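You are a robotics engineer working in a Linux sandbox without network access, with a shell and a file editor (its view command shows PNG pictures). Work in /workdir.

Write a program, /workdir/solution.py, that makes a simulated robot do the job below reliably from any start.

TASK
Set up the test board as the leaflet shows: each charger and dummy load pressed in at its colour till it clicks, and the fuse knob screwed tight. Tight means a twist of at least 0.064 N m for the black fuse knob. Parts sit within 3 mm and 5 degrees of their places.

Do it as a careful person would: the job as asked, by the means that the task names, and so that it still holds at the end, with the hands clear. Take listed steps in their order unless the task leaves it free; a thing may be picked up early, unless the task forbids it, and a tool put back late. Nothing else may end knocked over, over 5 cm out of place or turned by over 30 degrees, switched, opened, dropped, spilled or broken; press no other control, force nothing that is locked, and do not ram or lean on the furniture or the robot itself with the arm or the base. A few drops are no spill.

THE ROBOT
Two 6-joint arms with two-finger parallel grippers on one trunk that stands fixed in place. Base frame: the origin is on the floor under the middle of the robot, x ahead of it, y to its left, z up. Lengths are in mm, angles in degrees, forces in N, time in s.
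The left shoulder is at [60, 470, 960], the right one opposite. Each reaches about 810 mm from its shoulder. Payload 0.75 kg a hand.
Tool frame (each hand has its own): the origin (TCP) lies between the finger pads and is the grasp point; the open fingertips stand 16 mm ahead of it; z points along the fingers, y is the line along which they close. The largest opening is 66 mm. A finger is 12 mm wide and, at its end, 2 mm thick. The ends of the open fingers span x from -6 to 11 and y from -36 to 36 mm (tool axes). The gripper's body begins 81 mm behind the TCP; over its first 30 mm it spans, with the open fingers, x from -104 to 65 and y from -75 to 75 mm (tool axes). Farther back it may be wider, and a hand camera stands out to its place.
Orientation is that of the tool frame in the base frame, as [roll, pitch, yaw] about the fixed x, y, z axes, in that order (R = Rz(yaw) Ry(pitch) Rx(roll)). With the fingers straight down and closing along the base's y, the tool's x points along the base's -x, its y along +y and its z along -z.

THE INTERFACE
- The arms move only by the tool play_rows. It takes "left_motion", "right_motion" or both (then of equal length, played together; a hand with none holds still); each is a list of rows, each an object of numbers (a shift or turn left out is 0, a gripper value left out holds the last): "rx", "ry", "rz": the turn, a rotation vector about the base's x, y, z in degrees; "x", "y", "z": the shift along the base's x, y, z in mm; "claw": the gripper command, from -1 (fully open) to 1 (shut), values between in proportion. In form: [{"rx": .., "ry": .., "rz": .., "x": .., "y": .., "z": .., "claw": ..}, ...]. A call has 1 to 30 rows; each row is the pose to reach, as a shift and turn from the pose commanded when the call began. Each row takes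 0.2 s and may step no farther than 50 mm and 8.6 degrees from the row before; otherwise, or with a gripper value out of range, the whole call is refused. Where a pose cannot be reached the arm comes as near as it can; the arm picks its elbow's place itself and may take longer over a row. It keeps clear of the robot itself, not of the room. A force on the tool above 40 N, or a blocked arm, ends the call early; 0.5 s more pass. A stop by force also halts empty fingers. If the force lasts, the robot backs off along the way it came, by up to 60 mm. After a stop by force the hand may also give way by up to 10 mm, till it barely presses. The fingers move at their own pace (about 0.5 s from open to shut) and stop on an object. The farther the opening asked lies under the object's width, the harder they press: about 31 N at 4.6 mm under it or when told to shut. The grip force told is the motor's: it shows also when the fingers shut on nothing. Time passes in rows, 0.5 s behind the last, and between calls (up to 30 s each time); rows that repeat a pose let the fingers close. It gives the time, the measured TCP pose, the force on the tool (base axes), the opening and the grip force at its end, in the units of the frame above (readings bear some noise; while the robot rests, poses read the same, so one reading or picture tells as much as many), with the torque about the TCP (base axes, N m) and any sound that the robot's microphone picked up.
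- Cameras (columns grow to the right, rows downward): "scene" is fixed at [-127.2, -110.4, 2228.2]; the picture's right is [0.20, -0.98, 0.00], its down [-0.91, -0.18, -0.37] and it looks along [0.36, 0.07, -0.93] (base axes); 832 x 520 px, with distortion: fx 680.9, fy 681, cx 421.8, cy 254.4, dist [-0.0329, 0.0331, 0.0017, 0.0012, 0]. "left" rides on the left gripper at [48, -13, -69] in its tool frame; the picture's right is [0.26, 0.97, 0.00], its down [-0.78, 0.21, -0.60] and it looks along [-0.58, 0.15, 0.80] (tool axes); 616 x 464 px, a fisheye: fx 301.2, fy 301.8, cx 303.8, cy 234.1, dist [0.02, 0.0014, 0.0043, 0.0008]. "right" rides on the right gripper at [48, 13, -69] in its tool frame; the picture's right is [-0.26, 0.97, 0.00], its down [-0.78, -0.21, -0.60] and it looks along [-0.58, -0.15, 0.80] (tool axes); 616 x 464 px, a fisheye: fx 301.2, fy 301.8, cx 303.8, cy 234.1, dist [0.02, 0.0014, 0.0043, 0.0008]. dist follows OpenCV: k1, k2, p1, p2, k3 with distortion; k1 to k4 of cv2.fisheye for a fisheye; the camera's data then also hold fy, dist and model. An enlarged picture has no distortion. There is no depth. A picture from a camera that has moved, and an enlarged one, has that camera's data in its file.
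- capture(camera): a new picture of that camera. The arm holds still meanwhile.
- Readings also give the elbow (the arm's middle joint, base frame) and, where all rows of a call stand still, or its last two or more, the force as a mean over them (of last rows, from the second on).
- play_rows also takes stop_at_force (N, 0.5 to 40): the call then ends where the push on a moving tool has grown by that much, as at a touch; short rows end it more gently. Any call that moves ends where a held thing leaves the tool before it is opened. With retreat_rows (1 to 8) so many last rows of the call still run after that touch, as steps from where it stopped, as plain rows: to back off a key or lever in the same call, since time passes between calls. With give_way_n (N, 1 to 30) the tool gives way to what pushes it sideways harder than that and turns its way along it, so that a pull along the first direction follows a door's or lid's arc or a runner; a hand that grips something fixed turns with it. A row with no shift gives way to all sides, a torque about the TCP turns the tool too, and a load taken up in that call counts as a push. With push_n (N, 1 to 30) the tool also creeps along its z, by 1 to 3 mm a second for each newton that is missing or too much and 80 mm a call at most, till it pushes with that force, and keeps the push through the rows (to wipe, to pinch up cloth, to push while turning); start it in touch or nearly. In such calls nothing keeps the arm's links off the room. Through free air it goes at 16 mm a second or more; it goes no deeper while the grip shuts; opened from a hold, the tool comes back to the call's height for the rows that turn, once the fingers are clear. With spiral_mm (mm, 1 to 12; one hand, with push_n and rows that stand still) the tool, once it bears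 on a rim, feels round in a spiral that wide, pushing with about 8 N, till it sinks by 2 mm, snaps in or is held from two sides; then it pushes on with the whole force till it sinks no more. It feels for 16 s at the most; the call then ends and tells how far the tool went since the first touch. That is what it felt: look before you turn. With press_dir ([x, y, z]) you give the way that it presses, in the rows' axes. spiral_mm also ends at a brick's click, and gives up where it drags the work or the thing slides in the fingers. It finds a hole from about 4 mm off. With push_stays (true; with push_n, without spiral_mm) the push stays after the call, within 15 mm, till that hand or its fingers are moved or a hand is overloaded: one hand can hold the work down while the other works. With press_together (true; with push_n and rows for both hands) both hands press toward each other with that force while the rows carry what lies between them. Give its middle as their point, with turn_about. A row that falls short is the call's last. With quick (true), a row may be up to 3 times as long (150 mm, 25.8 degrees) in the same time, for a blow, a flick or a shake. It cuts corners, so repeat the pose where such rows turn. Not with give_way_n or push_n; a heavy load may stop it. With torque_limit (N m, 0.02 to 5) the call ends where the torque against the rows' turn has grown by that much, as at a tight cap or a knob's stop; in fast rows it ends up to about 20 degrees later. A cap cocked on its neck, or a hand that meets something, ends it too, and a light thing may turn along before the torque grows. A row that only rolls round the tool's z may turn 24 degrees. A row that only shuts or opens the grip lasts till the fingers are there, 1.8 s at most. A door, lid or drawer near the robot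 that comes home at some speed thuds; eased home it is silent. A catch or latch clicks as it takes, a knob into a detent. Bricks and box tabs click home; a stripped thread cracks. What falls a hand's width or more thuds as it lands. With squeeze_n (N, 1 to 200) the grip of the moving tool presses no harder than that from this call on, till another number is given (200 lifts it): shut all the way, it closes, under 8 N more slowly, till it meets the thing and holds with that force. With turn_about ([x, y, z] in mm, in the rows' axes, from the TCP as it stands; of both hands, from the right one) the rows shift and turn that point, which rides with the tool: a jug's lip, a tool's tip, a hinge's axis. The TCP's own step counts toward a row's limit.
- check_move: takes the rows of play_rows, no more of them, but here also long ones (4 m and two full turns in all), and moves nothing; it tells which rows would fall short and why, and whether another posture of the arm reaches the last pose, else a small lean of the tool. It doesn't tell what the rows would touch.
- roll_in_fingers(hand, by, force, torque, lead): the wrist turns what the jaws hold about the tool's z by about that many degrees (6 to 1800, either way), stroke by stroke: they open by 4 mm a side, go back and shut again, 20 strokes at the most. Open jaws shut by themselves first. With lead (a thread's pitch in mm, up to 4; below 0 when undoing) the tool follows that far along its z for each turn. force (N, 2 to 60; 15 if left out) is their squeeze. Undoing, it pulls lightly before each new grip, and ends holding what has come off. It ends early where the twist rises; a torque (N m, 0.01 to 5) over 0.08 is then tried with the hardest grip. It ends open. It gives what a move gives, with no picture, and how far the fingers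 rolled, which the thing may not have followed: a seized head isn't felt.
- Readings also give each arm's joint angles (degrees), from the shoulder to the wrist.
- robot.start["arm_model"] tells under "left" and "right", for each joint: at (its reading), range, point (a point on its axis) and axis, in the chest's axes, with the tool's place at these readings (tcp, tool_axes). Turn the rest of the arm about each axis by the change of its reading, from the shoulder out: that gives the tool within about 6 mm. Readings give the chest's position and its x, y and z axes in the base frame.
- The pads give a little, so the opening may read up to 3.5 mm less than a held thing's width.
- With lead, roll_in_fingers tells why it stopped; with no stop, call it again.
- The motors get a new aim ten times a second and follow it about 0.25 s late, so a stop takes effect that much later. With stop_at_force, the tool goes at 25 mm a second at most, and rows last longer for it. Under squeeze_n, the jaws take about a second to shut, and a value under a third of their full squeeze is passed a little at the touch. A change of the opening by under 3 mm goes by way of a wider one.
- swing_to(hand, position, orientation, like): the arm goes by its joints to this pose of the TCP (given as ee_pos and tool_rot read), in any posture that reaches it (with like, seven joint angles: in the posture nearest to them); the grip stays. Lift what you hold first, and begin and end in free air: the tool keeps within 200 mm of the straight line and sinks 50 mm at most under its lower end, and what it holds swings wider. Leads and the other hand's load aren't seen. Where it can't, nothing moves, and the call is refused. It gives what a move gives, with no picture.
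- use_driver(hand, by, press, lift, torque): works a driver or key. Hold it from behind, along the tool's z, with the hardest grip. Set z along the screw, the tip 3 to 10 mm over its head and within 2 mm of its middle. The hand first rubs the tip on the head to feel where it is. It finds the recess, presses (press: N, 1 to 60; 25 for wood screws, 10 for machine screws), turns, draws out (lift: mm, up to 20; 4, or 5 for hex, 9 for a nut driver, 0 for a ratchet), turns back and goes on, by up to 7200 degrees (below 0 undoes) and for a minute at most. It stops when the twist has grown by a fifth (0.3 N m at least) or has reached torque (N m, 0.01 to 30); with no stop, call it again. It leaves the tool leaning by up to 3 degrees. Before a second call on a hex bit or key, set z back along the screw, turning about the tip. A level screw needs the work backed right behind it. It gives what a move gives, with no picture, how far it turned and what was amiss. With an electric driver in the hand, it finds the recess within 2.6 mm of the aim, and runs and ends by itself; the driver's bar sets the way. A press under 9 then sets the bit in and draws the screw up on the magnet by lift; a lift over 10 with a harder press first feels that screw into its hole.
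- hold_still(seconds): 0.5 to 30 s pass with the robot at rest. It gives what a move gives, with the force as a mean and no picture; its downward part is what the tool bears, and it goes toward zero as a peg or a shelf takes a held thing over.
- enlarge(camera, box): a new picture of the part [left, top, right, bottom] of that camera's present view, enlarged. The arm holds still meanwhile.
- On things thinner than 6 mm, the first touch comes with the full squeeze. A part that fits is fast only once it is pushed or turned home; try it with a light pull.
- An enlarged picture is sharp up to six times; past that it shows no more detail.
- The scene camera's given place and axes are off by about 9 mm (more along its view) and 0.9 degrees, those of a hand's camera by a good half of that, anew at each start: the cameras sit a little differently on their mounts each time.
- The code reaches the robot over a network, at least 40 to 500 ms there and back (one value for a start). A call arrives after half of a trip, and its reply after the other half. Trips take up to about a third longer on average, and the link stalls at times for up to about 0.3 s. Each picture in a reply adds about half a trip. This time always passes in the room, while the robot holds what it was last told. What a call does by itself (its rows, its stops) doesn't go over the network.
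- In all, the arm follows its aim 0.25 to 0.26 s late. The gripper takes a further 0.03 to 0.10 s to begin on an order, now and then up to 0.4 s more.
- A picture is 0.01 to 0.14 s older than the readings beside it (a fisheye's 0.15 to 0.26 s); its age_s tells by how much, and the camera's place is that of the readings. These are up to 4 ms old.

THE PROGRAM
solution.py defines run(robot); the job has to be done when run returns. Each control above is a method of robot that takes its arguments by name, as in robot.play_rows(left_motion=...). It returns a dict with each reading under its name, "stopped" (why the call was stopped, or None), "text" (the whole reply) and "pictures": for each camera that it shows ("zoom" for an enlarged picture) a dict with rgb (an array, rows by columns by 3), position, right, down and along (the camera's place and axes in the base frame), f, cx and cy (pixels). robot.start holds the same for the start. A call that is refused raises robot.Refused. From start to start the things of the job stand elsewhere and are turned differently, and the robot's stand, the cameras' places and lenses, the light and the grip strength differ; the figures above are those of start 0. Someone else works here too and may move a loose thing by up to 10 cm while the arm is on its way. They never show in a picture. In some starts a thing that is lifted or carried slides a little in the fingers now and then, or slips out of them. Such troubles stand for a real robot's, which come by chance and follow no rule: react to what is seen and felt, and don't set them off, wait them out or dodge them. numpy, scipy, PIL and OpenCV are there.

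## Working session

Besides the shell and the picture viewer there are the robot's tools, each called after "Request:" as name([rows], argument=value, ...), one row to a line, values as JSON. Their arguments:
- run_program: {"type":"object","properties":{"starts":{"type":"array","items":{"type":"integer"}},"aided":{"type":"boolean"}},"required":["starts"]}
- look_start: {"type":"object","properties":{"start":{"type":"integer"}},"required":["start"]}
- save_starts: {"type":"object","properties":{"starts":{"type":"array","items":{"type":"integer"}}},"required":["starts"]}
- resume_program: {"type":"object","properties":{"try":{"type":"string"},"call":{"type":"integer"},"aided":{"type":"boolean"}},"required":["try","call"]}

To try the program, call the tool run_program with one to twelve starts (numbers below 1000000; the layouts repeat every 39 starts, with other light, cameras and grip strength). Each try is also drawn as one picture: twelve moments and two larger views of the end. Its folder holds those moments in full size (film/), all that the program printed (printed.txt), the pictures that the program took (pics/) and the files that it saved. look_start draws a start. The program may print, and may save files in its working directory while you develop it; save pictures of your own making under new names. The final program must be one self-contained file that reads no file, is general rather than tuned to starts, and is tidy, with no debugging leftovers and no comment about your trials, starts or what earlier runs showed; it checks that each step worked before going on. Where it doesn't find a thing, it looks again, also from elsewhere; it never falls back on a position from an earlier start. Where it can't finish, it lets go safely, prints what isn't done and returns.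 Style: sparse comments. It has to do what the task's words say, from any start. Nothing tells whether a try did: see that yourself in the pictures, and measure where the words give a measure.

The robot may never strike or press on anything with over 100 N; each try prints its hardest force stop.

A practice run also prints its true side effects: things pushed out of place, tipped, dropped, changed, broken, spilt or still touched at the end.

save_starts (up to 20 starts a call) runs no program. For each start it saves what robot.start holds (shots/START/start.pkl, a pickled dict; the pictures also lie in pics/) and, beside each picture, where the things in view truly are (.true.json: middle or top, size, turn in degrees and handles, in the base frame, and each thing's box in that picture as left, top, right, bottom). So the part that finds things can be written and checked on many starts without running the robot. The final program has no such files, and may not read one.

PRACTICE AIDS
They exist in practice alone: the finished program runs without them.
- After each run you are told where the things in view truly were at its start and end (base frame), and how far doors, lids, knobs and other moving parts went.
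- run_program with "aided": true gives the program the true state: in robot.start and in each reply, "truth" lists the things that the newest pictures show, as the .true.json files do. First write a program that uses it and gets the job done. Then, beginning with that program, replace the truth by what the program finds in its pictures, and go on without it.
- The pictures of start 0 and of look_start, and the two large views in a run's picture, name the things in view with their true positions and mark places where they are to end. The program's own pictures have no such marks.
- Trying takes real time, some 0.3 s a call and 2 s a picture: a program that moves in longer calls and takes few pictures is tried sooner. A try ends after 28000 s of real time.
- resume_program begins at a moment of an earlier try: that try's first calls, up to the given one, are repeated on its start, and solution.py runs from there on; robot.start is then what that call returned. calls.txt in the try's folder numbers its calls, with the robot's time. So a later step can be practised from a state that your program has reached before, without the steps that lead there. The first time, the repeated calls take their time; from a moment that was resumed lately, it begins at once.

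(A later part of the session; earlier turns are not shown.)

```bash
cd /workdir/dev; cat src/d_board.py src/e_parts.py
```

```text
# ---------------------------------------------------------------- colours

def tints(rgb):
    """Warmth, coolness and lightness as logarithms, so that shade changes only the last."""
    logs = np.log(rgb + 3.0)
    return np.stack([logs[..., 0] - logs[..., 1], logs[..., 2] - logs[..., 1], logs[..., 1]], -1)


def guess_white(rgb):
    """How white would look in a picture, judged from the wood of the bench."""
    t = tints(rgb.reshape(-1, 3))
    wood = t[(t[:, 0] > 0.15) & (t[:, 0] < 0.6) & (t[:, 1] < -0.7) & (t[:, 2] > 3.3)]
    warm, _, light = np.median(wood, 0) if len(wood) > 1500 else (0.3, 0, 4.4)
    return np.array([warm - 0.45, 0.12, light + 0.55])


def colour_maps(rgb, white):
    """Masks of the materials on the bench."""
    warm, cool, light = np.moveaxis(tints(rgb) - (guess_white(rgb) if white is None else white), -1, 0)
    neutral = (np.abs(warm) < 0.3) & (cool > -0.16) & (cool < 0.35)
    return {"red": (warm > 0.8) & (cool > -0.6),
            "green": (warm < -0.12) & (cool < -0.25),
            "blue": (warm < 0.5) & (cool > np.where(warm < -0.25, 0.3, 0.4)),
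            "yellow": (warm < 0.32) & (warm > -0.05) & (cool < -0.72),
            "white": neutral & (light > np.where(cool - warm < 0.16, -1.05, -0.4)),
            "grey": neutral & (cool - warm >= 0.16) & (light > -1.5) & (light <= -0.4),
            "black": (light < -1.15) & (np.abs(warm) < 0.35) & (cool > -0.4) & (cool < 0.4),
            "bench": (warm >= 0.32) & (warm < 0.8) & (cool < -0.72),
            "block": (warm > 0.1) & (warm < 0.4) & (cool > -0.55) & (cool < -0.16) & (light > -1.3)}


class TopView:
    """A view laid flat on a level, as a grid over the base frame's x (rows) and y (columns)."""

    def __init__(self, view, z, low, high, cell):
        self.low, self.cell = np.array(low, float), cell
        x, y = np.meshgrid(*(np.arange(a, b, cell) for a, b in zip(low, high)), indexing="ij")
        self.points = np.stack([x, y, 0 * x + z], -1)
        pixels = view.project(self.points)
        self.seen = view.free(pixels) & ((self.points - view.eye) @ view.T[:3, 2] > 10)
        self.rgb = sample(view.image(0.6), pixels)
        self.maps = {name: m & self.seen for name, m in colour_maps(self.rgb, view.white).items()}

    def matches(self, paint, radius, yaws, keep):
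        """The best places (x, y, yaw) for a flat pattern; paint(x, y) gives each material's weights."""
        n = int(radius / self.cell)
        x, y = np.meshgrid(*[np.arange(-n, n + 1) * self.cell] * 2, indexing="ij")
        scores = []
        for c, s in zip(np.cos(np.radians(yaws)), np.sin(np.radians(yaws))):
            pattern = paint(c * x + s * y, c * y - s * x)
            scores.append(sum(cv2.filter2D(self.maps[name].astype(np.float32), -1, weights.astype(np.float32),
                                           borderType=cv2.BORDER_CONSTANT) for name, weights in pattern.items()))
        scores, found = np.array(scores), []
        for _ in range(keep):
            k, i, j = np.unravel_index(scores.argmax(), scores.shape)
            found.append((np.r_[self.points[i, j, :2], yaws[k]], scores[k, i, j]))
            m = int(25 / self.cell)
            scores[np.abs(wrap(yaws - yaws[k])) < 15, max(i - m, 0):i + m, max(j - m, 0):j + m] = -1
        return found


# ---------------------------------------------------------------- the board

BOARD_HALF, BOARD_TOP = np.array([189.8, 55.0]), TABLE + 45
SOCKETS = {colour: np.array([-150.0 + 60 * i, 10, 0]) for i, colour in enumerate(COLOURS)}
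FUSE = np.array([153.0, 10, 0])
BOARD_BOX = corners((*-BOARD_HALF, -45), (*BOARD_HALF, 0))
BOARD_EDGES = np.vstack(
    [rectangle((0, 0, 0), BOARD_HALF, 3, 6), circle(FUSE - 0.1, 15.8, 30, -1) * (1, 1, 0, 1, 1, 1, 1, 1)]
    + [part for s in SOCKETS.values() for part in (
        rectangle(s - 0.11 * Y, (24.26, 20.3), 6, 3, 1), rectangle(s - 36.13 * Y, (24.49, 7.5), 2.5, 3),
        circle(s - 9.5 * X, 3.15, 10, -1), circle(s + 9.5 * X, 3.15, 10, -1))])


def board_pose(place):
    place = np.asarray(place, float)
    T = np.zeros(place.shape[:-1] + (4, 4))
    T[..., :3, :3], T[..., :2, 3], T[..., 2:, 3] = spin(2, place[..., 2]), place[..., :2], (BOARD_TOP, 1)
    return T


def place_of(T):
    return np.r_[T[:2, 3], heading(T[:3, 0])]


def paint_board(x, y):
    pattern = {c: (np.abs(x - s[0]) < 24) & (np.abs(y + 26) < 7.5) for c, s in SOCKETS.items()}
    pattern["white"] = pattern["white"] | np.any([(np.abs(x - s[0]) < 24) & (np.abs(y - 10) < 20) for s in SOCKETS.values()], 0)
    pattern["grey"] = (np.abs(x) < BOARD_HALF[0]) & (np.abs(y) < BOARD_HALF[1]) & ~np.any(list(pattern.values()), 0)
    return {name: m / m.sum() * (0.25 if name in ("white", "grey") else 0.125) for name, m in pattern.items()}


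def fit_board(view, T, rough=False, **options):
    reaches = (30, 20, 12, 8, 5, 3, 2, 2) if rough else (8, 5, 3, 2, 2)
    return fit_edges([view], lambda eye: BOARD_EDGES, T, reaches, **options)


def white_of(view, T):
    """How white looks in a view, taken from the plates of the sockets."""
    pixels = view.project(apply(T, np.vstack([rectangle(s, (21, 17), 3, 6)[:, :3] for s in SOCKETS.values()])))
    return np.median(tints(sample(view.image(1.0), pixels[view.free(pixels)][None])[0]), 0)


def search_board(view, near=None, **options):
    """The best fit of the board anywhere on the bench, or around a place where it should be."""
    if near is None:
        top, yaws = TopView(view, BOARD_TOP, (100, -500), (950, 600), 4.0), np.arange(0, 360, 4.0)
    else:
        top, yaws = TopView(view, BOARD_TOP, near[:2] - 320, near[:2] + 320, 4.0), near[2] + np.arange(-42, 43, 3.0)
    fits = [fit_board(view, board_pose(place), True, **options) for place, _ in top.matches(paint_board, 200, yaws, 3)]
    return max(fits, key=Fit.merit)


def calibrate(arms, sightings, place):
    """Fits the arms' errors to sightings (view, board in the camera's frame); returns the board's place."""
    def misses(x):
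        B, out = board_pose(place + x[:3]), [x[:3] / (20, 20, 1.2)]
        for arm, own in zip(arms, x[3:].reshape(-1, 14)):
            out.append(own / (2, 0.5, 0.5, 3, 3, 3, 5, 5, 5, 0.4, 0.4, 0.4, 0.6, 0.6))
            arm.offset, arm.mount = own[:6], pose(own[6:9], rot(own[9:12]))
            arm.stand = turned(np.eye(4), np.r_[own[12:], 0], shoulder(arm.side))
        for view, seen in sightings:
            found = view.arm.tool_at(view.q) @ view.told @ view.arm.mount @ seen
            out.append(np.r_[(found[:3, 3] - B[:3, 3]) / 0.3, rotvec(found[:3, :3] @ B[:3, :3].T) / 0.1])
        return np.concatenate(out)
    best = least_squares(misses, np.zeros(3 + 14 * len(arms)), loss="soft_l1", f_scale=2.0).x
    misses(best)
    return place + best[:3]

# ---------------------------------------------------------------- the parts

OUTLINE, CREASE, STEM, PORT, FIN = range(5)


def with_sense(edges, eye, middle):
    """Marks on which side of each edge the middle of its solid lies."""
    edges[:, 6] = np.sign((np.cross(eye - edges[:, :3], edges[:, 3:6]) * (middle - edges[:, :3])).sum(1))
    return edges


def box_edges(eye, low, high, radius, step):
    """The edges of a rounded box that show from the eye."""
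    middle, half = (np.array(high) + low) / 2, (np.array(high) - low) / 2
    found = [np.zeros((0, 8))]
    for k, a, b in itertools.product(range(3), (-1, 1), (-1, 1)):
        along, u, v = np.eye(3)[[k, k - 2, k - 1]] * [[1], [a], [b]]
        centre = middle + (u + v) * (half - radius)
        sight = eye - centre
        showing = [sight @ face > radius for face in (u, v)]
        if any(showing):
            out = unit(u + v if all(showing) else u * (sight @ v) - v * (sight @ u))
            centre = centre + radius * out * np.sign(out @ (u + v))
            reach = along * (half[k] - radius - 0.5)
            found.append(line(centre - reach, centre + reach, step, 0, CREASE if all(showing) else OUTLINE))
    return with_sense(np.vstack(found), eye, middle)


def rod_edges(eye, foot, radius, length, step):
    """The two sides of an upright rod, and those parts of its rims that show from the eye."""
    side = unit(np.cross(Z, eye - foot))
    lean = min(radius / max(norm((eye - foot)[:2]), 1e-3), 1)
    found = [line(p + Z * 0.5, p + Z * (length - 0.5), step) for p in
             foot + radius * (np.outer((-1, 1), side) * np.sqrt(1 - lean ** 2) + np.cross(side, Z) * lean) if lean < 0.9]
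    for end, facing in ((foot, eye[2] < foot[2]), (foot + Z * length, eye[2] > foot[2] + length)):
        rim = circle(end, radius, int(6.3 * radius / step))
        near = ((eye - rim[:, :3]) * (rim[:, :3] - end)).sum(1) > 0
        rim[:, 7] = np.where(near & facing, CREASE, OUTLINE)
        found.append(rim[facing | near])
    return with_sense(np.vstack(found), eye, foot + Z * length / 2)


def behind_box(eye, points, low, high):
    rays = points - eye
    ends = (np.array([low, high])[:, None] - eye) / np.where(np.abs(rays) < 1e-9, 1e-9, rays)
    enter, leave = ends.min(0).max(1), ends.max(0).min(1)
    return (enter < leave) & (enter < 1) & (leave > 0)


class Kind:
    """The shape of a part. Its frame lies in the middle of the face that seats, with z up and x along the wider side."""

    def __init__(self, name, half, height, stem_half, stem):
        self.name, self.half, self.height, self.stem = name, np.array(half, float), height, stem
        self.low, self.high = np.r_[-self.half, 0], np.r_[self.half, height]
        self.middle, self.tip = Z * height / 2, -Z * stem
        self.body = corners(self.low, self.high)
        if name == "knob":
            self.body = np.vstack([circle(Z * z, half[0], 16)[:, :3] for z in (0, height)])
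        self.areas = {"charger": (450, 6000), "load": (130, 1500), "knob": (250, 1400)}[name]
        self.stem_box = corners((-stem_half[0], -stem_half[1], -stem), (*stem_half, 0))
        self.hull = np.vstack([self.body, self.stem_box])
        self.shell = np.vstack([shell(self.low, self.high, 9), shell(*self.stem_box[[0, -1]], 9)])

    def rests(self, level, holes, leaning):
        """The ways of resting on a level, each as (how likely it is, its poses)."""
        upright, lying = [0] if self.name == "knob" else range(0, 180, 15), range(0, 360, 15)
        ways = [(0, rot(X * 90), lying), (-0.04, rot(X * 180), upright), (0.04 if self.name == "knob" else -0.04, np.eye(3), upright)]
        ways += [(-0.01, rot(Y * 90), lying)] * (self.name != "knob") + [(-0.1, rot(X * tilt), lying) for tilt in (58, 74, 115) if leaning]
        ways = [(odds - 0.05 * holes, -(self.hull @ R[2]).min(), R, yaws) for odds, R, yaws in ways] + [(0.06, 0, np.eye(3), upright)] * holes
        return [(odds, [pose(Z * (level + rise), spin(2, yaw) @ R) for yaw in yaws]) for odds, rise, R, yaws in ways]

    def fins(self, eye):
        """The rims of a load's cooling fins, which are brighter than the gaps between them."""
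        rims = np.vstack([rectangle(Z * (z + 0.7 * up), self.half, 1.5, 3.0, -up, FIN) for z in range(15, 32, 4) for up in (-1, 1)][1:])
        sight = unit(eye - rims[:, :3])
        return rims[((sight * np.cross(rims[:, 3:6], Z)).sum(1) > 0.3) & (rims[:, 6] * sight[:, 2] > -0.35)]

    def edges(self, eye, stem=True):
        if self.name == "knob":
            body = rod_edges(eye, Z * 0.3, 12.9, self.height - 0.6, 1.5)
            extra = [rod_edges(eye, -8 * Z, 5, 8, 1.5), rod_edges(eye, self.tip, 2.5, self.stem - 8, 1.5)]
        elif self.name == "load":
            body = np.vstack([box_edges(eye, self.low, (*self.half, 12), 1.2, 1.0), box_edges(eye, (*-self.half, 34), self.high, 1.0, 1.0)])
            body = body[(body[:, 7] == OUTLINE) & ~behind_box(eye, body[:, :3], self.low + (0.5, 0.5, 13), self.high - 0.5)]
            body = np.vstack([body, self.fins(eye)])
            extra = [box_edges(eye, *self.stem_box[[0, -1]], 0.3, 1.2)]
        else:
            body = box_edges(eye, self.low, self.high, 0.3, 2.0)
            extra = [rod_edges(eye, X * x + self.tip, 2, self.stem, 1.8) for x in (-9.5, 9.5)]
            if eye[2] > self.height + 10:
                body = np.vstack([body, rectangle(Z * self.height, (6.6, 3.6), 2.5, 1.0, 0, PORT)])
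        if not stem:
            return body
        extra = np.vstack(extra)
        extra[:, 7] = STEM
        return np.vstack([body, extra[~behind_box(eye, extra[:, :3], self.low - 0.3, self.high)]])

    def plain_edges(self, eye, stem):
        """The edges as they show against any background."""
        edges = self.edges(eye, stem)
        edges[:, 6] *= edges[:, 7] == FIN
        return edges


CHARGER = Kind("charger", (18, 12), 44.0, (11.5, 2), 19.0)
LOAD = Kind("load", (11, 7), 38.0, (4.15, 1.25), 6.5)
KNOB = Kind("knob", (13, 13), 18.0, (3.5, 3.5), 19.0)


def painted(view, kind, T, origin, size, k):
    """The coloured surface of a part, drawn k times as large as in the view."""
    canvas = np.zeros((size, size), np.uint8)
    layers = [(kind.body, 1)]
    if kind is LOAD:
        layers = [(corners((*-kind.half, a), (*kind.half, b)), ink) for a, b, ink in ((0, 12, 1), (14, 34, 0), (34, 38, 1))]
        layers = layers if apply(inv(T), view.eye)[2] > 20 else layers[::-1]
    for points, ink in layers:
        cv2.fillConvexPoly(canvas, np.round((view.outline(apply(T, points)) - origin) * k * 8).astype(np.int32), ink, shift=3)
    return canvas


def align(view, part, guesses, span, level=True):
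    """Slides each guessed pose over the patch of the part's colour; returns (score, pose), best first."""
    kind, found = part.kind, []
    anchor = apply(guesses[0], kind.middle)
    k, half = 1.3 / view.scale(anchor), int(1.3 * norm(kind.high - kind.middle)) + 10
    corner = view.project(anchor) - (half + int(1.3 * span)) / k
    evidence = (2 * view.material(part.colour).astype(np.float32) - 1) * (view.hidden == 0)
    window = cv2.warpAffine(cv2.GaussianBlur(evidence, (0, 0), max(0.5 / k, 0.3)), np.c_[k * np.eye(2), -k * corner],
                            (2 * (half + int(1.3 * span)),) * 2)
    for T in guesses:
        middle = apply(T, kind.middle)
        inner = painted(view, kind, T, view.project(middle) - half / k, 2 * half, k)
        ring = cv2.dilate(inner, np.ones((9, 9), np.uint8)) - inner
        template = inner / max(inner.sum(), 1) * 0.6 - ring / max(ring.sum(), 1) * 0.4
        _, score, _, best = cv2.minMaxLoc(cv2.matchTemplate(window, template.astype(np.float32), cv2.TM_CCORR))
        ray = view.ray(corner + (np.array(best) + half) / k)
        normal = Z if level else ray
        found.append((score, shifted(T, view.eye + ray * ((middle - view.eye) @ normal) / (ray @ normal) - middle)))
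    return sorted(found, key=lambda item: -item[0])


def fit_part(view, part, T, stem=True, **options):
    """Fits a part's outline to the patch of its colour, then all its edges to the picture."""
    def outline(eye):
        edges = part.kind.edges(eye, False)
        return edges[edges[:, 7] == OUTLINE]

    def everything(eye):
        return part.kind.plain_edges(eye, stem)
    options.setdefault("prior", T)
    reaches = [r for r in (26, 17, 11, 7) if r < 2.5 * view.scale(T[:3, 3])]
    snug = fit_edges([view.stencil(part.colour)], outline, T, reaches + [5], **options).T
    return max(fit_edges([view], everything, snug, reaches[-2:] + [5, 3, 2, 2], **options),
               fit_edges([view], everything, T, reaches + [5, 3, 2, 2], **options), key=Fit.merit)


def fit_held(view, part, tool, held):
    """The pose of a part between the fingers: as it was taken, unless it has plainly slid or swung about their closing line."""
    view = view.unhidden()
    T, pad, y = tool @ held, apply(tool, PAD), tool[:3, 1]
    options = dict(axes=tool[:3, :3], prior=T)
    still = fit_part(view, part, T, sigma=(1, 0.7, 1, 0.5, 0.8, 0.5), **options)
    if still.share > 0.82 and gap(still.T, T)[1] < 3:
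        return still
    ranked = align(view, part, [shifted(turned(T, y * swing, pad), tool[:3, 2] * slide)
                                for swing in (0, -8, 8, -16, 16, -26, 26) for slide in (0, -4, 4)], 10, False)
    moved = max((fit_part(view, part, guess, sigma=(6, 1.5, 6, 2, 12, 2), **options)
                 for guess in [still.T] + [guess for _, guess in ranked[:4]]), key=Fit.support)
    return moved if moved.support() > still.support() + (0.06 + gap(moved.T, still.T)[1] / 130) * len(still.hits) else still


def recognise(view, part, pixel, levels):
    """The best (score, fit) for a part that shows around a pixel and rests on one of the levels."""
    kind, ways = part.kind, []
    close = view.scale(view.on_level(pixel, TABLE)) > 1.6
    for level, holes in levels:
        for odds, guesses in kind.rests(level, holes, close):
            middles = [apply(T, kind.middle) for T in guesses]
            spot = view.on_level(pixel, middles[0][2])
            score, T = align(view, part, [shifted(T, spot - m) for T, m in zip(guesses, middles)], 16)[0]
            ways.append((score + odds, odds, T, abs(T[2, 3] - level) < 1))
    ways.sort(key=lambda way: -way[0])
    found = [(0, None)]
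    for score, odds, T, sunk in ways[:5 if close else 1]:
        if score > max(ways[0][0] - 0.22, 0.3):
            sigma = (10, 10, 0.7, 1, 1, 15) if np.abs(T[2, :3]).max() > 0.99 else (10, 10, 4, 6, 6, 15)
            for twin in [T] + [turned(T, Z * 180, apply(T, kind.middle))] * int(abs(T[2, 2]) < 0.1):
                fit = fit_part(view, part, twin, not sunk, sigma=sigma)
                fit.sunk = sunk
                found.append((fit.share + align(view, part, [fit.T], 2)[0][0] + odds, fit))
    return max(found, key=lambda item: item[0])


class Part:
    """A thing to be mounted; T is where it was last seen, and seat where it belongs on the board."""

    def __init__(self, kind, colour):
        self.kind, self.colour, self.name = kind, colour, colour + " " + kind.name
        self.seat = pose(FUSE if kind is KNOB else SOCKETS[colour] + Z * CHARGER.height * (kind is LOAD))
        self.T, self.leads, self.failures = None, [], 0
        self.sure = self.sunk = self.held = self.done = False
```

```bash
cd /workdir/dev; cat src/f_bench.py src/g_plan.py
```

```text
# ---------------------------------------------------------------- the bench

GRID_LOW, GRID_HIGH, CELL = np.array([0.0, -800]), np.array([1000.0, 900]), 2.0
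GRID = np.stack(np.meshgrid(*(np.arange(a, b, CELL) for a, b in zip(GRID_LOW, GRID_HIGH)), [TABLE], indexing="ij"), -1)[:, :, 0]
BLOCK_HALF, BLOCK_TOP = np.array([75.0, 100]), TABLE + 26
BLOCK_BOX = corners((*-BLOCK_HALF, -26), (*BLOCK_HALF, 0))
ROLL_TOP = TABLE + 48
ROLL_BOX = np.vstack([circle(Z * z, 60.5, 24)[:, :3] for z in (0, -48)])


def paint_block(x, y):
    inner = (np.abs(x) < BLOCK_HALF[0]) & (np.abs(y) < BLOCK_HALF[1])
    ring = (np.abs(x) < BLOCK_HALF[0] + 24) & (np.abs(y) < BLOCK_HALF[1] + 24) & ~inner
    return {"block": inner / inner.sum() - ring / ring.sum(), "bench": (ring / ring.sum() - inner / inner.sum()) / 2}


def paint_roll(x, y):
    ring = np.abs(np.hypot(x, y) - 52) < 8
    rest = (np.hypot(x, y) < 76) & ~ring
    return {"yellow": ring / ring.sum() - rest / rest.sum() / 2}


def cells(points):
    index = np.clip(np.round((points[..., :2] - GRID_LOW) / CELL).astype(int), 0, np.array(GRID.shape[:2]) - 1)
    return index[..., 0], index[..., 1]


def footprint(points):
    out = np.zeros(GRID.shape[:2], np.uint8)
    outline = cv2.convexHull(((points[:, :2] - GRID_LOW) / CELL)[:, ::-1].astype(np.float32))
    return cv2.fillConvexPoly(out, np.round(outline * 8).astype(np.int32), 1, shift=3) > 0


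class Relief:
    """Heights over the bench, grown sideways by several margins."""

    def __init__(self, heights, margins=(2, 4, 6, 10), above=2.5):
        self.margins = np.array(margins)
        self.layers = np.dstack([cv2.dilate(heights, disc(m / CELL)) for m in margins]) + np.float32(above)

    def room(self, tools, points):
        """The widest margin that the points keep at each tool pose, or 0."""
        if not tools.size:
            return np.zeros(tools.shape[:-2])
        rows = np.moveaxis(tools[..., :3, :], -2, 0).reshape(3, -1, 4).astype(np.float32)
        x, y, z = rows @ np.vstack([points.T, np.ones(len(points))]).astype(np.float32)
        under = cv2.remap(self.layers, (y - float(GRID_LOW[1])) / CELL, (x - float(GRID_LOW[0])) / CELL, cv2.INTER_NEAREST,
                          borderMode=cv2.BORDER_REPLICATE).reshape(z.shape + (-1,))
        return np.max([(z > under[..., k]).all(1) * m for k, m in enumerate(self.margins)], 0).reshape(tools.shape[:-2])


class Bench:
    """Where the things are, and which parts of the bench have been seen bare."""

    def __init__(self):
        self.board, self.blocks, self.roll = None, [], None
        self.parts = [Part(kind, colour) for kind in (CHARGER, LOAD) for colour in COLOURS] + [Part(KNOB, "black")]
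        self.seen, self.bare = np.zeros((2,) + GRID.shape[:2], bool)
        self.clutter, self.ground, self.misses = 105, None, {}
        self.grasps = {kind: Grasps(kind) for kind in SPOTS}

    def mounted(self):
        return [part for part in self.parts if part.done]

    def set_board(self, T):
        for part in self.mounted():
            part.T = T @ inv(self.board) @ part.T
        self.board = T

    def solids(self, without=()):
        """The convex pieces of all known things."""
        found = [apply(T, BLOCK_BOX) for T in self.blocks]
        found += [apply(T, box) for T, box, name in ((self.board, BOARD_BOX, "board"), (self.roll, ROLL_BOX, "roll"))
                  if T is not None and name not in without]
        return found + [apply(part.T, piece) for part in self.parts if part.T is not None and not part.held and part not in without
                        for piece in (part.kind.body, part.kind.stem_box)]

    def find_blocks(self, views):
        edges, fits = rectangle((0, 0, 0), BLOCK_HALF, 4, 5), []
        for view in views:
            for place, score in TopView(view, BLOCK_TOP, (150, -600), (900, 700), 5.0).matches(paint_block, 160, np.arange(0, 180, 5.0), 3):
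                if score > 0.6:
                    T = flat_pose(place[0], place[1], BLOCK_TOP, place[2])
                    fits.append(fit_edges([view], lambda eye: edges, T, (12, 8, 5, 3, 2), (15, 15, 0.5, 0.3, 0.3, 6)))
        found = []
        for T in [fit.T for fit in sorted(fits, key=Fit.merit, reverse=True) if fit.merit() > 0.4 * len(edges)] + self.blocks:
            if all(gap(T, other)[0] > 150 for other in found):
                found.append(T)
        self.blocks = found[:2]

    def find_roll(self, views):
        found = [TopView(view, ROLL_TOP, (150, -600), (900, 800), 3.0).matches(paint_roll, 78, np.zeros(1), 1)[0] for view in views]
        place, score = max(found, key=lambda item: item[1])
        if score > 0.45:
            self.roll = flat_pose(place[0], place[1], ROLL_TOP, 0)

    def levels(self, view, pixel):
        """The levels on which something that shows at a pixel may rest, and whether they have holes."""
        found, covered = [], False
        for T, half in [(T, BLOCK_HALF) for T in self.blocks] + [(self.board, BOARD_HALF)]:
            outside = (np.abs(apply(inv(T), view.on_level(pixel, T[2, 3] + 20))[:2]) - half).max()
            found += [(T[2, 3], True)] * int(outside < 8)
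            covered |= outside < -25
        return found + [(TABLE, False)] * int(not covered)

    def patches(self, view, part):
        """The middles of the patches of colour that could be this part."""
        mask = (view.material(part.colour) & (view.hidden == 0)).astype(np.uint8)
        mask = cv2.morphologyEx(mask, cv2.MORPH_OPEN, disc(max(1, 1.3 * view.scale(view.on_level(view.centre, TABLE)))))
        ground = view.material("bench").copy()
        for solid in self.solids():
            ground |= view.mask(solid) > 0
        count, labels, stats, middles = cv2.connectedComponentsWithStats(mask)
        for k in range(1, count):
            scale = view.scale(view.on_level(middles[k], TABLE + 25))
            if part.kind.areas[0] < stats[k, cv2.CC_STAT_AREA] / scale ** 2 < part.kind.areas[1] and view.ray(middles[k])[2] < -0.4:
                distance = cv2.distanceTransform((labels != k).astype(np.uint8), cv2.DIST_L2, 3) / scale
                ring = (distance > 5) & (distance < 14)
                if ground[ring].sum() > 0.45 * (ground | (view.hidden == 0))[ring].sum():
                    yield middles[k]

    def uncluttered(self, view):
        """The same view without the colours of the board, the tape roll and the parts already mounted."""
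        view = copy.copy(view)
        view.material("bench")
        board = view.mask(apply(self.board, BOARD_BOX * 1.02)) > 0
        print_ = sum(view.mask(apply(self.board, corners(s - (27, 46, 0), s + (27, -26, 0)))) for s in SOCKETS.values()) > 0
        view.masks = {name: mask & ~(board if name in ("white", "black") else print_) for name, mask in view.masks.items()}
        if self.roll is not None:
            for name in ("yellow", "white", "black"):
                view.masks[name] &= view.mask(apply(self.roll, ROLL_BOX * 1.04)) == 0
        for part in self.parts:
            if part.done:
                view.masks[part.colour] &= view.mask(apply(part.T, part.kind.body * 1.15)) == 0
        return view

    def leads(self, views, parts):
        """What could be the parts in the views, as (score, part, fit), the likeliest first."""
        found = []
        for view in map(self.uncluttered, views):
            for part in parts:
                for pixel in self.patches(view, part):
                    score, fit = recognise(view, part, pixel, self.levels(view, pixel))
                    if score > 0.7:
                        shown = view.free(view.project(apply(fit.T, part.kind.shell))).mean()
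                        found.append((score - 1 + shown, part, fit))
        return sorted(found, key=lambda lead: -lead[0])

    def observe(self, views):
        """Takes in wide views. Parts that stand plainly in a block are known from them; the rest get leads."""
        self.find_blocks(views)
        self.find_roll(views)
        parts, placed = [part for part in self.parts if not part.done and not part.held], []
        for score, part, fit in self.leads(views, parts):
            middle = apply(fit.T, part.kind.middle)
            if any(other.colour == part.colour and norm(middle - spot) < 32 for other, spot in placed):
                continue
            first = all(other is not part for other, _ in placed)
            placed.append((part, middle))
            if first and part.sure and score > 1.45 and 10 < norm(middle - apply(part.T, part.kind.middle)) < 160:
                part.sure = False
            if first and not part.sure:
                part.T, part.sunk, part.leads = fit.T, fit.sunk, []
                part.sure = fit.sunk and score > 1.45 and fit.T[2, 3] < BLOCK_TOP + 3
            part.leads += [fit.T] * (not part.sure and len(part.leads) < 4)
        for view in views:
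            self.note_bare(view)

    def confirm(self, view, part):
        """Finds a part in a close view, in whatever way it rests."""
        leads = self.leads([view], [part])
        part.sure = bool(leads) and leads[0][0] > 1.35
        if part.sure:
            part.T, part.sunk, part.leads = leads[0][2].T, leads[0][2].sunk, []

    def refine(self, view, part):
        """Corrects a part's pose in a close view; if it isn't there, it may be elsewhere in the picture."""
        view = self.uncluttered(view)
        sigma = (6, 6, 1, 1.2, 1.2, 8) if np.abs(part.T[2, :3]).max() > 0.99 else (6, 6, 3, 5, 5, 8)
        fit = max((fit_part(view, part, T, not part.sunk, sigma=sigma) for T in (part.T, align(view, part, [part.T], 14)[0][1])), key=Fit.merit)
        if fit.share + align(view, part, [fit.T], 2)[0][0] > 1.45:
            part.T = fit.T
        else:
            self.confirm(view, part)

    def shows(self, view, part):
        """Whether a mounted part can be made out in its seat."""
        view = copy.copy(view)
        for other in self.mounted():
            if other is not part and (other.colour != part.colour or other.kind is LOAD) and \
                    norm(apply(other.T, other.kind.middle) - view.eye) < norm(apply(part.T, part.kind.middle) - view.eye):
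                view.hide(apply(other.T, other.kind.body))
        fit = fit_edges([view], lambda eye: part.kind.plain_edges(eye, False), part.T, (5, 3, 2, 2), (1.2, 1.2, 0.6, 1, 1, 1))
        trace('shows', part.name, fit.share, fit.count, (fit.T - part.T)[:3, 3])
        return fit.share > 0.58 and fit.count > 25

    def note_bare(self, view):
        known = np.zeros_like(view.hidden)
        for solid in self.solids():
            known |= view.mask(solid)
        known = cv2.dilate(known, disc(2 + 4 * view.scale(view.on_level(view.centre, TABLE))))
        pixels = view.project(GRID)
        seen = view.free(pixels) & ((GRID - view.eye) @ view.T[:3, 2] > 10)
        self.seen, self.ground = self.seen | seen, None
        self.bare |= seen & (sample((view.material("bench") | known).astype(np.uint8), pixels) > 0)

    def surroundings(self):
        """What isn't known counts as tall, and as rising farther back, where it joins the things behind and beside the bench."""
        unknown = cv2.morphologyEx((~self.bare).astype(np.uint8), cv2.MORPH_OPEN, disc(3)) > 0
        labels = ndimage.label(unknown)[0]
        x, y = GRID[..., 0], GRID[..., 1]
        tall = (labels == labels[-1, 0]) & unknown & ((x > 600) | (y > 560) | (self.seen & (x > 330)))
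        slope = np.clip(2 * CELL * cv2.distanceTransform(tall.astype(np.uint8), cv2.DIST_L2, 3), self.clutter, 320)
        rise = np.select([tall & (y > 600), tall, x < 185, unknown & (x > 290)], [2000, slope, 95, 55], unknown * 6.0)
        return (TABLE + rise).astype(np.float32)

    def heights(self, without=()):
        if self.ground is None:
            self.ground = self.surroundings()
        heights = self.ground.copy()
        for solid in self.solids(without):
            covered = footprint(solid)
            np.maximum(heights, solid[:, 2].max(), out=heights, where=covered, casting="unsafe")
        return heights

# ---------------------------------------------------------------- grasps

GAPS = (14.0, 8.0)              # how much wider than the part the fingers open
LEANS = (0, 12, 24, 34, 41, 48, 55, 70, 90, 110, 125, 135, 143)     # of the hand against the part's axis
SPOTS = {CHARGER: [(28, 3), (34, 5), (21, 4), (38, 6), (13, 4), (7, 5)],        # where the pads touch: how high, and how far aside
         LOAD: [(23, 1), (26, 4), (29, 2)], KNOB: [(10, 0), (12.5, 3), (6, 2)]}
STEEPEST = 56                   # the most that the hand leans at the board


def rate(arm, tools, spans, relief):
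    """How good it is to bring the hand down to tool poses around things of these spans, and how far to open it."""
    tilt = np.degrees(np.arccos(np.clip(-tools[..., 2, 2], -1, 1)))
    able = (tilt < 64) & (np.abs(tools[..., 2, 1]) < 0.22)
    slack, opening, merit = np.zeros(able.shape), np.zeros(able.shape), np.full(able.shape, -np.inf)
    slack[able] = np.minimum(arm.slack(tools[able]), arm.slack(pose(Z * 45) @ tools[able]) + 2)
    for span, (rank, extra) in itertools.product(np.unique(spans), enumerate(GAPS)):
        index = np.nonzero((slack > 1) & (spans == span) & (merit < 2 - rank) & (span + extra < OPEN + 3))
        room = relief.room(tools[index], hand_points(span + extra))
        value = np.where(room > 0, np.interp(room, (2, 4, 6, 10), (0, 1.6, 2.3, 2.8)) - 0.9 * rank, -np.inf)
        opening[index] = np.where(value > merit[index], min(span + extra, OPEN), opening[index])
        merit[index] = np.maximum(value, merit[index])
    return merit + np.interp(slack, (1, 6, 16), (0, 1.5, 2.5)) - (tilt / 42) ** 2, opening


class Grasps:
    """The ways to hold a kind of part. Those that don't fit the board serve to move the part to a better place."""

    def __init__(self, kind, random=None):
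        """With a random generator, the grasps that don't fit the board are varied a little."""
        self.kind, self.random, found = kind, random, []
        for axis, lean, flip in itertools.product([X, Y][:1 if kind is KNOB else 2], LEANS, (1, -1)):
            for rank, (height, aside) in enumerate(SPOTS[kind]):
                point = Z * height + np.cross(axis, Z) * aside * (lean > 20)
                nearest = lean > 30 and rank in ((0, 1) if lean < 120 else (0, len(SPOTS[kind]) - 1))
                for skew in (0, -12, 12, -22, 22, -32, 32) if nearest else (0,):
                    fits = lean < STEEPEST and height > kind.height * 0.45 and not skew
                    found.append(self.entry(axis * flip, rot(axis * lean) @ -Z, point, skew, fits, lean, 0.35 * rank + abs(skew) / 9))
        if kind is CHARGER:
            for lean, flip, aside, skew in itertools.product((0, -20, 20, -35, 35, -42, 42, -48, 48), (1, -1), (0, -8, 8), (0, -15, 15)):
                point = np.array([aside, 9 + abs(lean) / 18, kind.height / 2])
                found.append(self.entry(Z * flip, rot(Z * lean) @ -Y, point, skew, False, 90, 2 + abs(aside) / 12 + abs(skew) / 9))
        self.held, self.taking, self.width, self.span, self.fits, self.lean, self.quality = map(np.array, zip(*found))
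        self.holding = np.linalg.inv(self.held)
        self.turns = np.array([pose(R=spin(2, yaw)) for yaw in range(0, 360, 15 if kind is KNOB else 180)])

    def entry(self, y, z, point, skew, fits, lean, flaw):
        """A skewed hand turns the lying part as the fingers close."""
        if self.random is not None and not fits:
            z, skew = rot(y * self.random.uniform(-6, 6)) @ z, skew + self.random.uniform(-6, 6)
            point = point + np.cross(y, self.random.uniform(-2, 2, 3))
        R = np.array([np.cross(y, z), y, z]).T
        tool = pose(point - R @ PAD, R)
        taking = turned(tool, skew * (Y if y[2] else np.cross(y, Z)), point)
        width, span = (2 * np.abs(apply(inv(T), self.kind.body)[:, 1]).max() for T in (tool, taking))
        hides_stem = fits and tool[2, 0] > 0.05
        return inv(tool), taking, round(width), round(span), fits, lean, 0.6 - 3 * hides_stem - flaw

    def merits(self, arm, T, relief, wanted, taking=False, near=None):
        """For each wanted grasp of a part at T: the merit, tool pose and opening of the best way to apply it."""
        chosen = np.nonzero(wanted)[0]
        tools = T @ self.turns @ (self.taking if taking else self.holding)[chosen, None]
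        merit, opening = rate(arm, tools, (self.span if taking else self.width)[chosen, None], relief)
        if near is not None:
            merit -= 1.5 * norm(norm(tools[..., :3, :3] - near[:3, :3]))
        out = np.full(len(wanted), -np.inf), np.zeros((len(wanted), 4, 4)), np.zeros(len(wanted))
        for whole, values in zip(out, (merit, tools, opening)):
            whole[chosen] = values[np.arange(len(chosen)), merit.argmax(1)]
        return out


@dataclass
class Plan:
    """How to take a part; onward rates each grasp for what follows, which may be a stopover on the bench."""
    merit: float
    arm: Arm = None
    grasp: int = 0
    tool: np.ndarray = None
    opening: float = 0.0
    onward: np.ndarray = None
    stopover: np.ndarray = None


def levelled(part):
    """The pose of a part that rests flat, freed of its small errors in tilt and height, and the latter error."""
    T, k = part.T, np.abs(part.T[2, :3]).argmax()
    if abs(T[2, k]) > 0.997:
        T = turned(T, turn_onto(T[:3, k] * np.sign(T[2, k]), Z), apply(T, part.kind.middle))
    low = apply(T, part.kind.hull)[:, 2].min() - TABLE
    error = Z * low * (abs(low) < 4 and not part.sunk)
    return shifted(T, -error), error


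class Planner:
    """Chooses grasps for one part among the things as they stand."""

    def __init__(self, bench, arms, part, near=None):
        self.bench, self.arms, self.part, self.grasps = bench, arms, part, bench.grasps[part.kind]
        self.relief = Relief(bench.heights([part]), above=1.5)
        T, self.error = levelled(part)
        self.picks = {arm: self.grasps.merits(arm, T, self.relief, self.grasps.lean >= 0, True, near) for arm in arms}

    def seats(self, arm):
        return self.grasps.merits(arm, self.bench.board @ self.part.seat, self.relief, self.grasps.fits)[0]

    def best(self, arm, onward, stopover=None):
        merit, tools, openings = self.picks[arm]
        total = merit + onward + self.grasps.quality - self.bench.misses.get((self.part, arm), 0)
        k = total.argmax()
        return Plan(total[k], arm, k, shifted(tools[k], self.error), openings[k], onward, stopover)

    def direct(self):
        return max((self.best(arm, self.seats(arm)) for arm in self.arms), key=lambda plan: plan.merit)

    def stopovers(self, random, count, upright=False):
        """Poses in which the part would rest well clear of everything else."""
        kind = self.part.kind
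        free = ndimage.distance_transform_edt(self.relief.layers[..., 0] < TABLE + 4) * CELL
        free[(GRID[..., 0] < 280) | (GRID[..., 0] > 640) | (np.abs(GRID[..., 1]) > 480)] = 0
        spots = GRID[free >= min(60, free.max() - 8)]
        for spot in spots[random.integers(len(spots), size=count)]:
            axis = Z if upright else Y if kind is not KNOB and random.random() < 0.3 else X
            R = spin(2, random.uniform(0, 360)) @ rot(90 * axis)
            yield pose(spot - R @ kind.middle + Z * (R[2] @ kind.middle - (kind.hull @ R[2]).min()), R)

    def indirect(self, random, count=160):
        """The best way to lay the part down so that it can then be taken to the board."""
        grasps, plans = self.grasps, [Plan(-np.inf)]
        seats = {arm: self.seats(arm) for arm in self.arms}
        for T in self.stopovers(random, count // 3 if self.part.kind is KNOB else count):
            later = max((grasps.merits(arm, T, self.relief, seats[arm] > -np.inf)[0] + seats[arm] + grasps.quality).max()
                        for arm in self.arms)
            for arm in self.arms if later > -np.inf else []:
                laying = grasps.merits(arm, T, self.relief, self.picks[arm][0] > -np.inf)[0]
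                plans.append(self.best(arm, laying + 1.5 * later, T))
        return max(plans, key=lambda plan: plan.merit)

    def target(self, arm, poses):
        """The best of the poses for the part as the arm now holds it, with the opening to let go of it; or None."""
        poses = (np.array(poses)[:, None] @ self.grasps.turns).reshape(-1, 4, 4)
        tools = poses @ inv(arm.held)
        merit, opening = rate(arm, tools, np.array(arm.span), self.relief)
        k = np.argmax(merit - 0.5 * norm(norm(tools[:, :3, :3] - arm.tool[:3, :3])))
        return (poses[k], opening[k]) if merit[k] > -np.inf else None


def screwing_tools(turns):
    """Upright tool poses over the knob, in the board's frame; at no turn the hand's taller side faces the loads."""
    return np.array([pose(FUSE + Z * 21, spin(2, turn) @ rot(X * 180)) for turn in turns])
```

```bash
cd /workdir/dev; cat src/h_tow.py src/i_survey.py
```

```text
# ---------------------------------------------------------------- moving the board

BOARD_RIM = rectangle((0, 0, 0), BOARD_HALF, 0, 16)[:, :3]
HANDLES = {"red": 5, "green": 4, "white": 2}        # the chargers that can tow the board, and how well
FEET = 172.0                    # from the board's middle to the feet at either end
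MOST_TWIST = 8.0                # N m that towing may ask of an arm's waist


def towed(boards, handle, points):
    """The board's poses when a point of it is drawn a short way; the feet at the other end trail behind."""
    feet = -X * FEET * np.sign(handle[0])
    yaw = heading(points - (boards @ np.r_[feet, 1])[..., :3]) - heading(handle - feet)
    return board_pose(np.concatenate([(points - spin(2, yaw) @ handle)[..., :2], yaw[..., None]], -1))


def towing_force(boards, handle, way):
    """Roughly what it takes to draw that point along the directions way."""
    axis = boards[..., :3, 0]
    along = (way * axis).sum(-1, keepdims=True)
    return 4200 / (FEET + abs(handle[0])) * (way - along * axis) + 11 * (along + np.tanh(3 * along)) * axis


@dataclass
class Tow:
    """A way to move the board; hold is the tool's pose in the board's frame, and route the way of the charger."""
    cost: float
    part: Part = None
    arm: Arm = None
    hold: np.ndarray = None
    route: np.ndarray = None


class Placing:
    """Judges places of the board by how well the arms could do the remaining work there."""

    def __init__(self, bench, arms, parts):
        self.bench, self.arms, self.parts = bench, arms, parts
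        self.needs = [self.ways(part) for part in parts]
        self.screwing = screwing_tools((-40, -20, 0, 20, 40))
        heights = bench.heights(["board"] + bench.mounted())
        self.relief, self.free = Relief(heights, (10,), 8), ndimage.distance_transform_edt(heights < TABLE + 3) * CELL

    def holds(self, part, usable, neighbours):
        """The tool poses, in the board's frame, that hold a seated part and keep clear of its neighbours."""
        grasps, board = self.bench.grasps[part.kind], self.bench.board
        heights = np.zeros(GRID.shape[:2], np.float32)
        for other in sorted(neighbours, key=lambda other: other.seat[2, 3]):
            body = apply(board @ other.seat, other.kind.body)
            heights[footprint(body)] = body[:, 2].max()
        k = np.unique(np.c_[grasps.width, grasps.lean, grasps.held[:, 1, :2].round()][usable], axis=0, return_index=True)[1]
        tools = part.seat @ grasps.turns[::3 if part.kind is KNOB else 1, None] @ grasps.holding[usable][k]
        clear = np.zeros(tools.shape[:2], bool)
        for j, width in enumerate(grasps.width[usable][k]):
            clear[:, j] = Relief(heights, (2,)).room(board @ tools[:, j], hand_points(width + GAPS[1])) > 0
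        return tools[clear]

    def ways(self, part):
        """How the part could be brought to its seat, as (arm, tool poses, added cost)."""
        grasps, found = self.bench.grasps[part.kind], []
        cleared = copy.copy(self.bench)
        cleared.parts = [other for other in self.bench.parts if other.done or not other.sunk]
        picks = Planner(cleared, self.arms, part).picks
        neighbours = [other for other in self.bench.parts[:5 if part.kind is CHARGER else 10] if other is not part]
        laid = (grasps.lean > 35) & (grasps.lean < 50) & (grasps.width == 2 * part.kind.half[0])
        for arm in self.arms:
            for usable, cost in ((picks[arm][0] > 0.5, 0), (laid, 4 if part.kind is CHARGER else 9)):
                found.append((arm, self.holds(part, usable & grasps.fits, neighbours), cost))
        return sorted((way for way in found if len(way[1])), key=lambda way: way[2])

    def costs(self, boards):
        def cost(slack):
            return 0.25 * np.clip(11 - slack, 0, None) + (slack < 4) * (20 + 0.5 * (4 - slack))
        total = np.min([cost(np.sort(arm.slack(boards[:, None] @ self.screwing))[:, 2]) for arm in self.arms], 0) * 2
        for part, ways in zip(self.parts, self.needs):
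            best = np.full(len(boards), 500.0)
            for arm, tools, extra in ways:
                open_ = best > extra
                best[open_] = np.minimum(best[open_], extra + cost(arm.slack(boards[open_, None] @ tools).max(1)))
            beside = (np.linalg.inv(boards) @ np.r_[apply(part.T, part.kind.middle), 1])[:, :2]
            total += best + np.interp(norm(np.clip(np.abs(beside) - BOARD_HALF, 0, None)), (40, 150), (1 if part.sunk else 3, 0))
        return total

    def routes(self, handle, random, count=500, steps=30, step=15.0):
        """Ways with one bend for a point of the board: directions, board poses, and how far the board has room."""
        first, bend, corner = random.uniform((-180, -110, 0), (180, 110, 16), (count, 3)).T[..., None]
        ways = spin(2, first + bend * (np.arange(steps) > corner))[..., 0]
        boards = [np.tile(self.bench.board, (count, 1, 1))]
        for k in range(1, steps):
            boards.append(towed(boards[-1], handle, (boards[-1] @ np.r_[handle, 1])[:, :3] + step * ways[:, k]))
        boards = np.stack(boards, 1)
        room = self.free[cells(BOARD_RIM @ np.swapaxes(boards[..., :3, :3], -1, -2) + boards[..., None, :3, 3])]
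        return ways, boards, np.minimum.accumulate(np.all(room >= np.minimum(room[0, 0] - 2, 18), -1), 1)

    def best_tow(self, part, random, cost):
        """The best way to tow the board by a mounted charger, if it brings the cost below the given one."""
        handle, grasps = SOCKETS[part.colour], self.bench.grasps[CHARGER]
        holds = self.holds(part, grasps.fits & (grasps.width == 2 * CHARGER.half[0]), [p for p in self.bench.mounted() if p is not part])
        ways, boards, roomy = self.routes(handle, random)
        points = (boards @ np.r_[handle, 1])[..., :3]
        slack = np.zeros((len(self.arms),) + roomy.shape + (len(holds),))
        for own, arm in zip(slack, self.arms):
            twist = np.abs(np.cross(points - shoulder(arm.side), towing_force(boards, handle, ways))[..., 2]) / 1000
            able = np.minimum.accumulate(roomy & (twist < MOST_TWIST), 1)
            own[able] = np.minimum(arm.slack(boards[able][:, None] @ holds), arm.slack(pose(Z * 50) @ self.bench.board @ holds) + 4)
        slack = np.minimum.accumulate(slack, 2)
        route, end = np.nonzero(slack.max((0, 3), initial=0)[:, 2:].T > 4)[::-1]
        if not len(route):
            return Tow(cost)
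        places = np.c_[points[route, end + 2, :2] / 20, heading(boards[route, end + 2, :3, 0]) / 4].round()
        distinct = np.unique(places, axis=0, return_index=True)[1]
        route, end = route[distinct], end[distinct] + 2
        costs = self.costs(boards[route, end]) + 5 + 0.15 * end
        for k in [k for k in np.argsort(costs)[:40] if costs[k] < cost]:
            own = slack[:, route[k], end[k]]
            merit = np.where(own > 4, np.minimum(own, 12) - 10 * holds[:, 2, 2], 0)
            for side, hold in zip(*np.unravel_index(np.argsort(-merit, None)[:min(4, np.sum(own > 4))], own.shape)):
                if self.relief.room(boards[route[k], :end[k] + 1] @ holds[hold], hand_points(44)).min() > 0:
                    return Tow(costs[k], part, self.arms[side], holds[hold], points[route[k], :end[k] + 1])
        return Tow(cost)

    def search(self, random):
        """The best tow, or None if the board lies well enough."""
        best = Tow(self.costs(self.bench.board[None])[0])
        trace('cost now', best.cost)
        for part in self.bench.mounted():
            if part.kind is CHARGER and part.colour in HANDLES and best.cost > 7:
                best = min(best, self.best_tow(part, random, best.cost), key=lambda tow: tow.cost)
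        return best if best.part else None

# ---------------------------------------------------------------- moving about and looking

OVERVIEWS = [(460, 130), (520, 410), (460, -30), (520, -310)]
SEARCHES = [(340, -380), (620, -100), (620, 200), (340, 380), (330, 0)]
WORKPLACE = (np.abs(GRID[..., 0] - 480) < 250) & (np.abs(GRID[..., 1] - 60) < 530)


def patch(centre, half, n=7):
    """A square grid of points around a centre."""
    steps = np.linspace(-half, half, n)
    return np.array([(x, y, 0) for x in steps for y in steps]) + centre


class Surveyor:
    """Moves the arms about and keeps track of what is on the bench."""

    def __init__(self, robot):
        self.arms = [Arm(robot, side) for side in SIDES]
        self.bench = Bench()
        self.random = np.random.default_rng(1)

    def ways_up(self, arm, q):
        """Ways from joint positions into freer air, each as (straight part, further positions)."""
        T = arm.tool_at(q)
        hub = np.r_[q[0], 0, 100, 0, 75, q[5]]
        ways = [([q], []), ([q], [hub])]
        for rise in (40, 90, 150):
            path = np.vstack([q, arm.straight(shifted(T, Z * rise), 22, T)])
            if path[:, 2].min() > 16 and path[:, 4].min() > 7 and np.abs(np.diff(path, axis=0)).max() < 25:
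                ways += [(list(path) + [path[-1]], more) for more in ([], [hub])]
        return ways

    def travel(self, arm, goal, width=None):
        """Takes an arm to joint positions on a way that keeps clear of everything; the other arm makes room."""
        for other in self.arms:
            if other is not arm and norm(other.q - PARKED) > 8 and np.any(goal != PARKED):
                self.park(other)
        relief = Relief(self.bench.heights([arm.part]), (4, 10, 20), 10)
        points, options = arm.outline(max(arm.width, width or 0)), []
        for (up, out), (down, back) in itertools.product(self.ways_up(arm, arm.q), self.ways_up(arm, goal)):
            stops = [up[-1]] + out + back + [down[-1]]
            middle = [q for a, b in zip(stops, stops[1:]) for q in np.linspace(a, b, int(np.abs((b - a) * PACE).max()) + 2)[1:]]
            options.append((up[1:] + middle + down[-2::-1], middle))
        best = np.inf, None
        for path, middle in sorted(options, key=lambda option: len(option[0])):
            if len(path) - 2.5 * relief.margins[-1] < best[0]:
                room = relief.room(arm.tool_at(np.array(middle)), points).min()
                best = min(best, (len(path) - 2.5 * room if room else np.inf, path), key=lambda option: option[0])
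        if best[1] is None:
            raise Trouble("there is no clear way for the " + arm.side + " arm")
        arm.go(best[1], width=width)

    def park(self, arm):
        self.travel(arm, PARKED)

    def viewpoints(self, arm, points, distance, lowest):
        """Clear and reachable tool poses that face the points, with the share of them that each shows."""
        n, draw, target = 2500, self.random.uniform, points.mean(0)
        T = np.tile(np.eye(4), (n, 1, 1))
        T[:, :3, :3] = tool_axes(heading(target - shoulder(arm.side)) + draw(-80, 80, n), draw(-20, 40, n), draw(-130, 130, n))
        aim = unit(Z + draw(0.3, 1.6, (n, 1)) * arm.camera[:3, 2])
        T[:, :3, 3] = target - np.einsum("nij,nj->ni", T[:, :3, :3], arm.camera[:3, 3] + aim * draw(*distance, (n, 1)))
        T = T[(arm.slack(T) > 6) & (T[:, 2, 3] > lowest) & (T[:, 1, 3] < 500)]
        T = T[Relief(self.bench.heights([arm.part]), (30,), 30).room(T, arm.outline(OPEN)) > 0]
        if not len(T):
            raise Trouble("there is no place to look from")
        return T, arm.sight(T, points, OPEN if arm.part is None else arm.width)

    def overlook(self, arm, points, distance, lowest=880):
        """A picture of the points from as straight above as can be."""
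        T, shown = self.viewpoints(arm, points, distance, lowest)
        steep = unit((T @ arm.camera)[:, :3, 3] - points.mean(0))[:, 2]
        best = np.argmax(shown + 1.5 * steep - np.abs(arm.joints(T) - arm.q).max(1) / 900)
        self.travel(arm, arm.joints(T[best]), OPEN if arm.part is None else None)
        return arm.look(points)

    def nearest(self, point):
        holding = [arm for arm in self.arms if arm.part is not None]
        return min(holding or self.arms, key=lambda arm: norm(point - shoulder(arm.side)))

    def overview(self, centre, half=240):
        centre = np.r_[centre[:2], TABLE]
        return self.overlook(self.nearest(centre), patch(centre, half), (half * 1.1 + 165, half * 1.1 + 295), 820 + half)

    def sight_board(self, arm, count):
        """Looks at the board from postures that differ as much as can be."""
        points = apply(self.bench.board, BOARD_BOX * (1.15, 1.6, 1))
        T, shown = self.viewpoints(arm, apply(self.bench.board, BOARD_EDGES[::12, :3]), (230, 350), 940)
        Q = arm.joints(T[shown >= np.quantile(shown, 0.6)])
        chosen, found = [np.argmax(norm(Q - Q.mean(0)))], []
        while len(chosen) < count + 3:
            chosen.append(np.argmax(np.min([norm((Q - Q[k]) * (2, 1.5, 1, 1.5, 1.5, 0.7)) for k in chosen], 0)))
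        for k in sorted(chosen[:count], key=lambda k: Q[k, 5]) + chosen[count:]:
            if len(found) < count:
                self.travel(arm, Q[k], OPEN)
                view = arm.look(points)
                fit = search_board(view, place_of(self.bench.board), sigma=(30, 30, 15, 5, 5, 5))
                if fit.share > 0.7 and fit.count > 200:
                    view.white = arm.white = white_of(view, fit.T)
                    found.append((view, inv(view.T) @ fit.T))
        if len(found) < 3:
            raise Trouble("the board could not be seen well")
        return found

    def prepare(self):
        """Finds the board, learns from it how the arms and their cameras truly stand, and finds everything else."""
        bench, sightings = self.bench, []
        for arm in self.arms:
            arm.anchor()
        views = [self.overview(centre) for centre in OVERVIEWS]
        fit = max((search_board(view, sigma=(40, 40, 15, 4, 4, 10)) for view in views), key=Fit.merit)
        if fit.share < 0.6:
            raise Trouble("the board was not found")
        bench.board = board_pose(place_of(fit.T))
        for arm in self.arms[::-1]:
            sightings += self.sight_board(arm, 5)
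        bench.board = board_pose(calibrate(self.arms, sightings, place_of(bench.board)))
        for view in views + [view for view, _ in sightings]:
            view.arm.place(view)
            view.white, view.masks = view.arm.white, None
        bench.observe(views)
        for view, _ in sightings:
            bench.note_bare(view)
        for _ in range(4):
            unseen = cv2.blur((WORKPLACE & ~bench.seen).astype(np.float32), (60, 60))
            if unseen.max() > 0.2:
                bench.observe([self.overview(GRID[np.unravel_index(unseen.argmax(), unseen.shape)], 150)])

    def find_board(self):
        """Looks at the board anew, first around the place where it should be; returns the view."""
        bench = self.bench
        for attempt in range(4):
            points = apply(bench.board, BOARD_BOX * ((1.3, 3, 1) if attempt else (1.15, 1.9, 1)))
            view = self.overlook(self.nearest(bench.board[:3, 3] + Y * 60 * (-1) ** attempt * attempt), points, (300, 420), 950)
            fit = search_board(view, place_of(bench.board) if attempt < 2 else None, sigma=(40, 40, 1, 0.4, 0.4, 12))
            seen = copy.copy(view)
            for part in bench.mounted():
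                view.hide(apply(fit.T @ part.seat, part.kind.body))
            fit = fit_board(view, fit.T, sigma=(10, 10, 1, 0.4, 0.4, 3))
            if fit.share > 0.7 and fit.count > 130:
                bench.set_board(board_pose(place_of(fit.T)))
                bench.note_bare(view)
                return seen
        raise Trouble("the board was not found")

    def inspect(self, part):
        """Takes a close look at how a part rests where it seems to be."""
        middle = apply(part.T, part.kind.middle)
        view = self.overlook(self.nearest(middle), patch(middle, 55), (200, 330), 890)
        self.bench.confirm(view, part)
        self.bench.note_bare(view)

    def find(self, part):
        """Makes sure of a part's pose: follows its leads, and looks for more near its last place and all over the bench."""
        places = [] if part.T is None else [(part.T[:3, 3], 170), (part.T[:3, 3], 240)]
        places += [(np.array(centre) + self.random.normal(0, 30, 2), 220) for centre in OVERVIEWS + SEARCHES]
        while not part.sure:
            if part.leads:
                part.T = part.leads.pop(0)
                self.inspect(part)
            elif places:
                centre, half = places.pop(0)
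                self.bench.observe([self.overview(np.clip(centre[:2], (330, -450), (640, 480)), half)])
            else:
                part.T = None
                raise Trouble("the " + part.name + " was not found")
```

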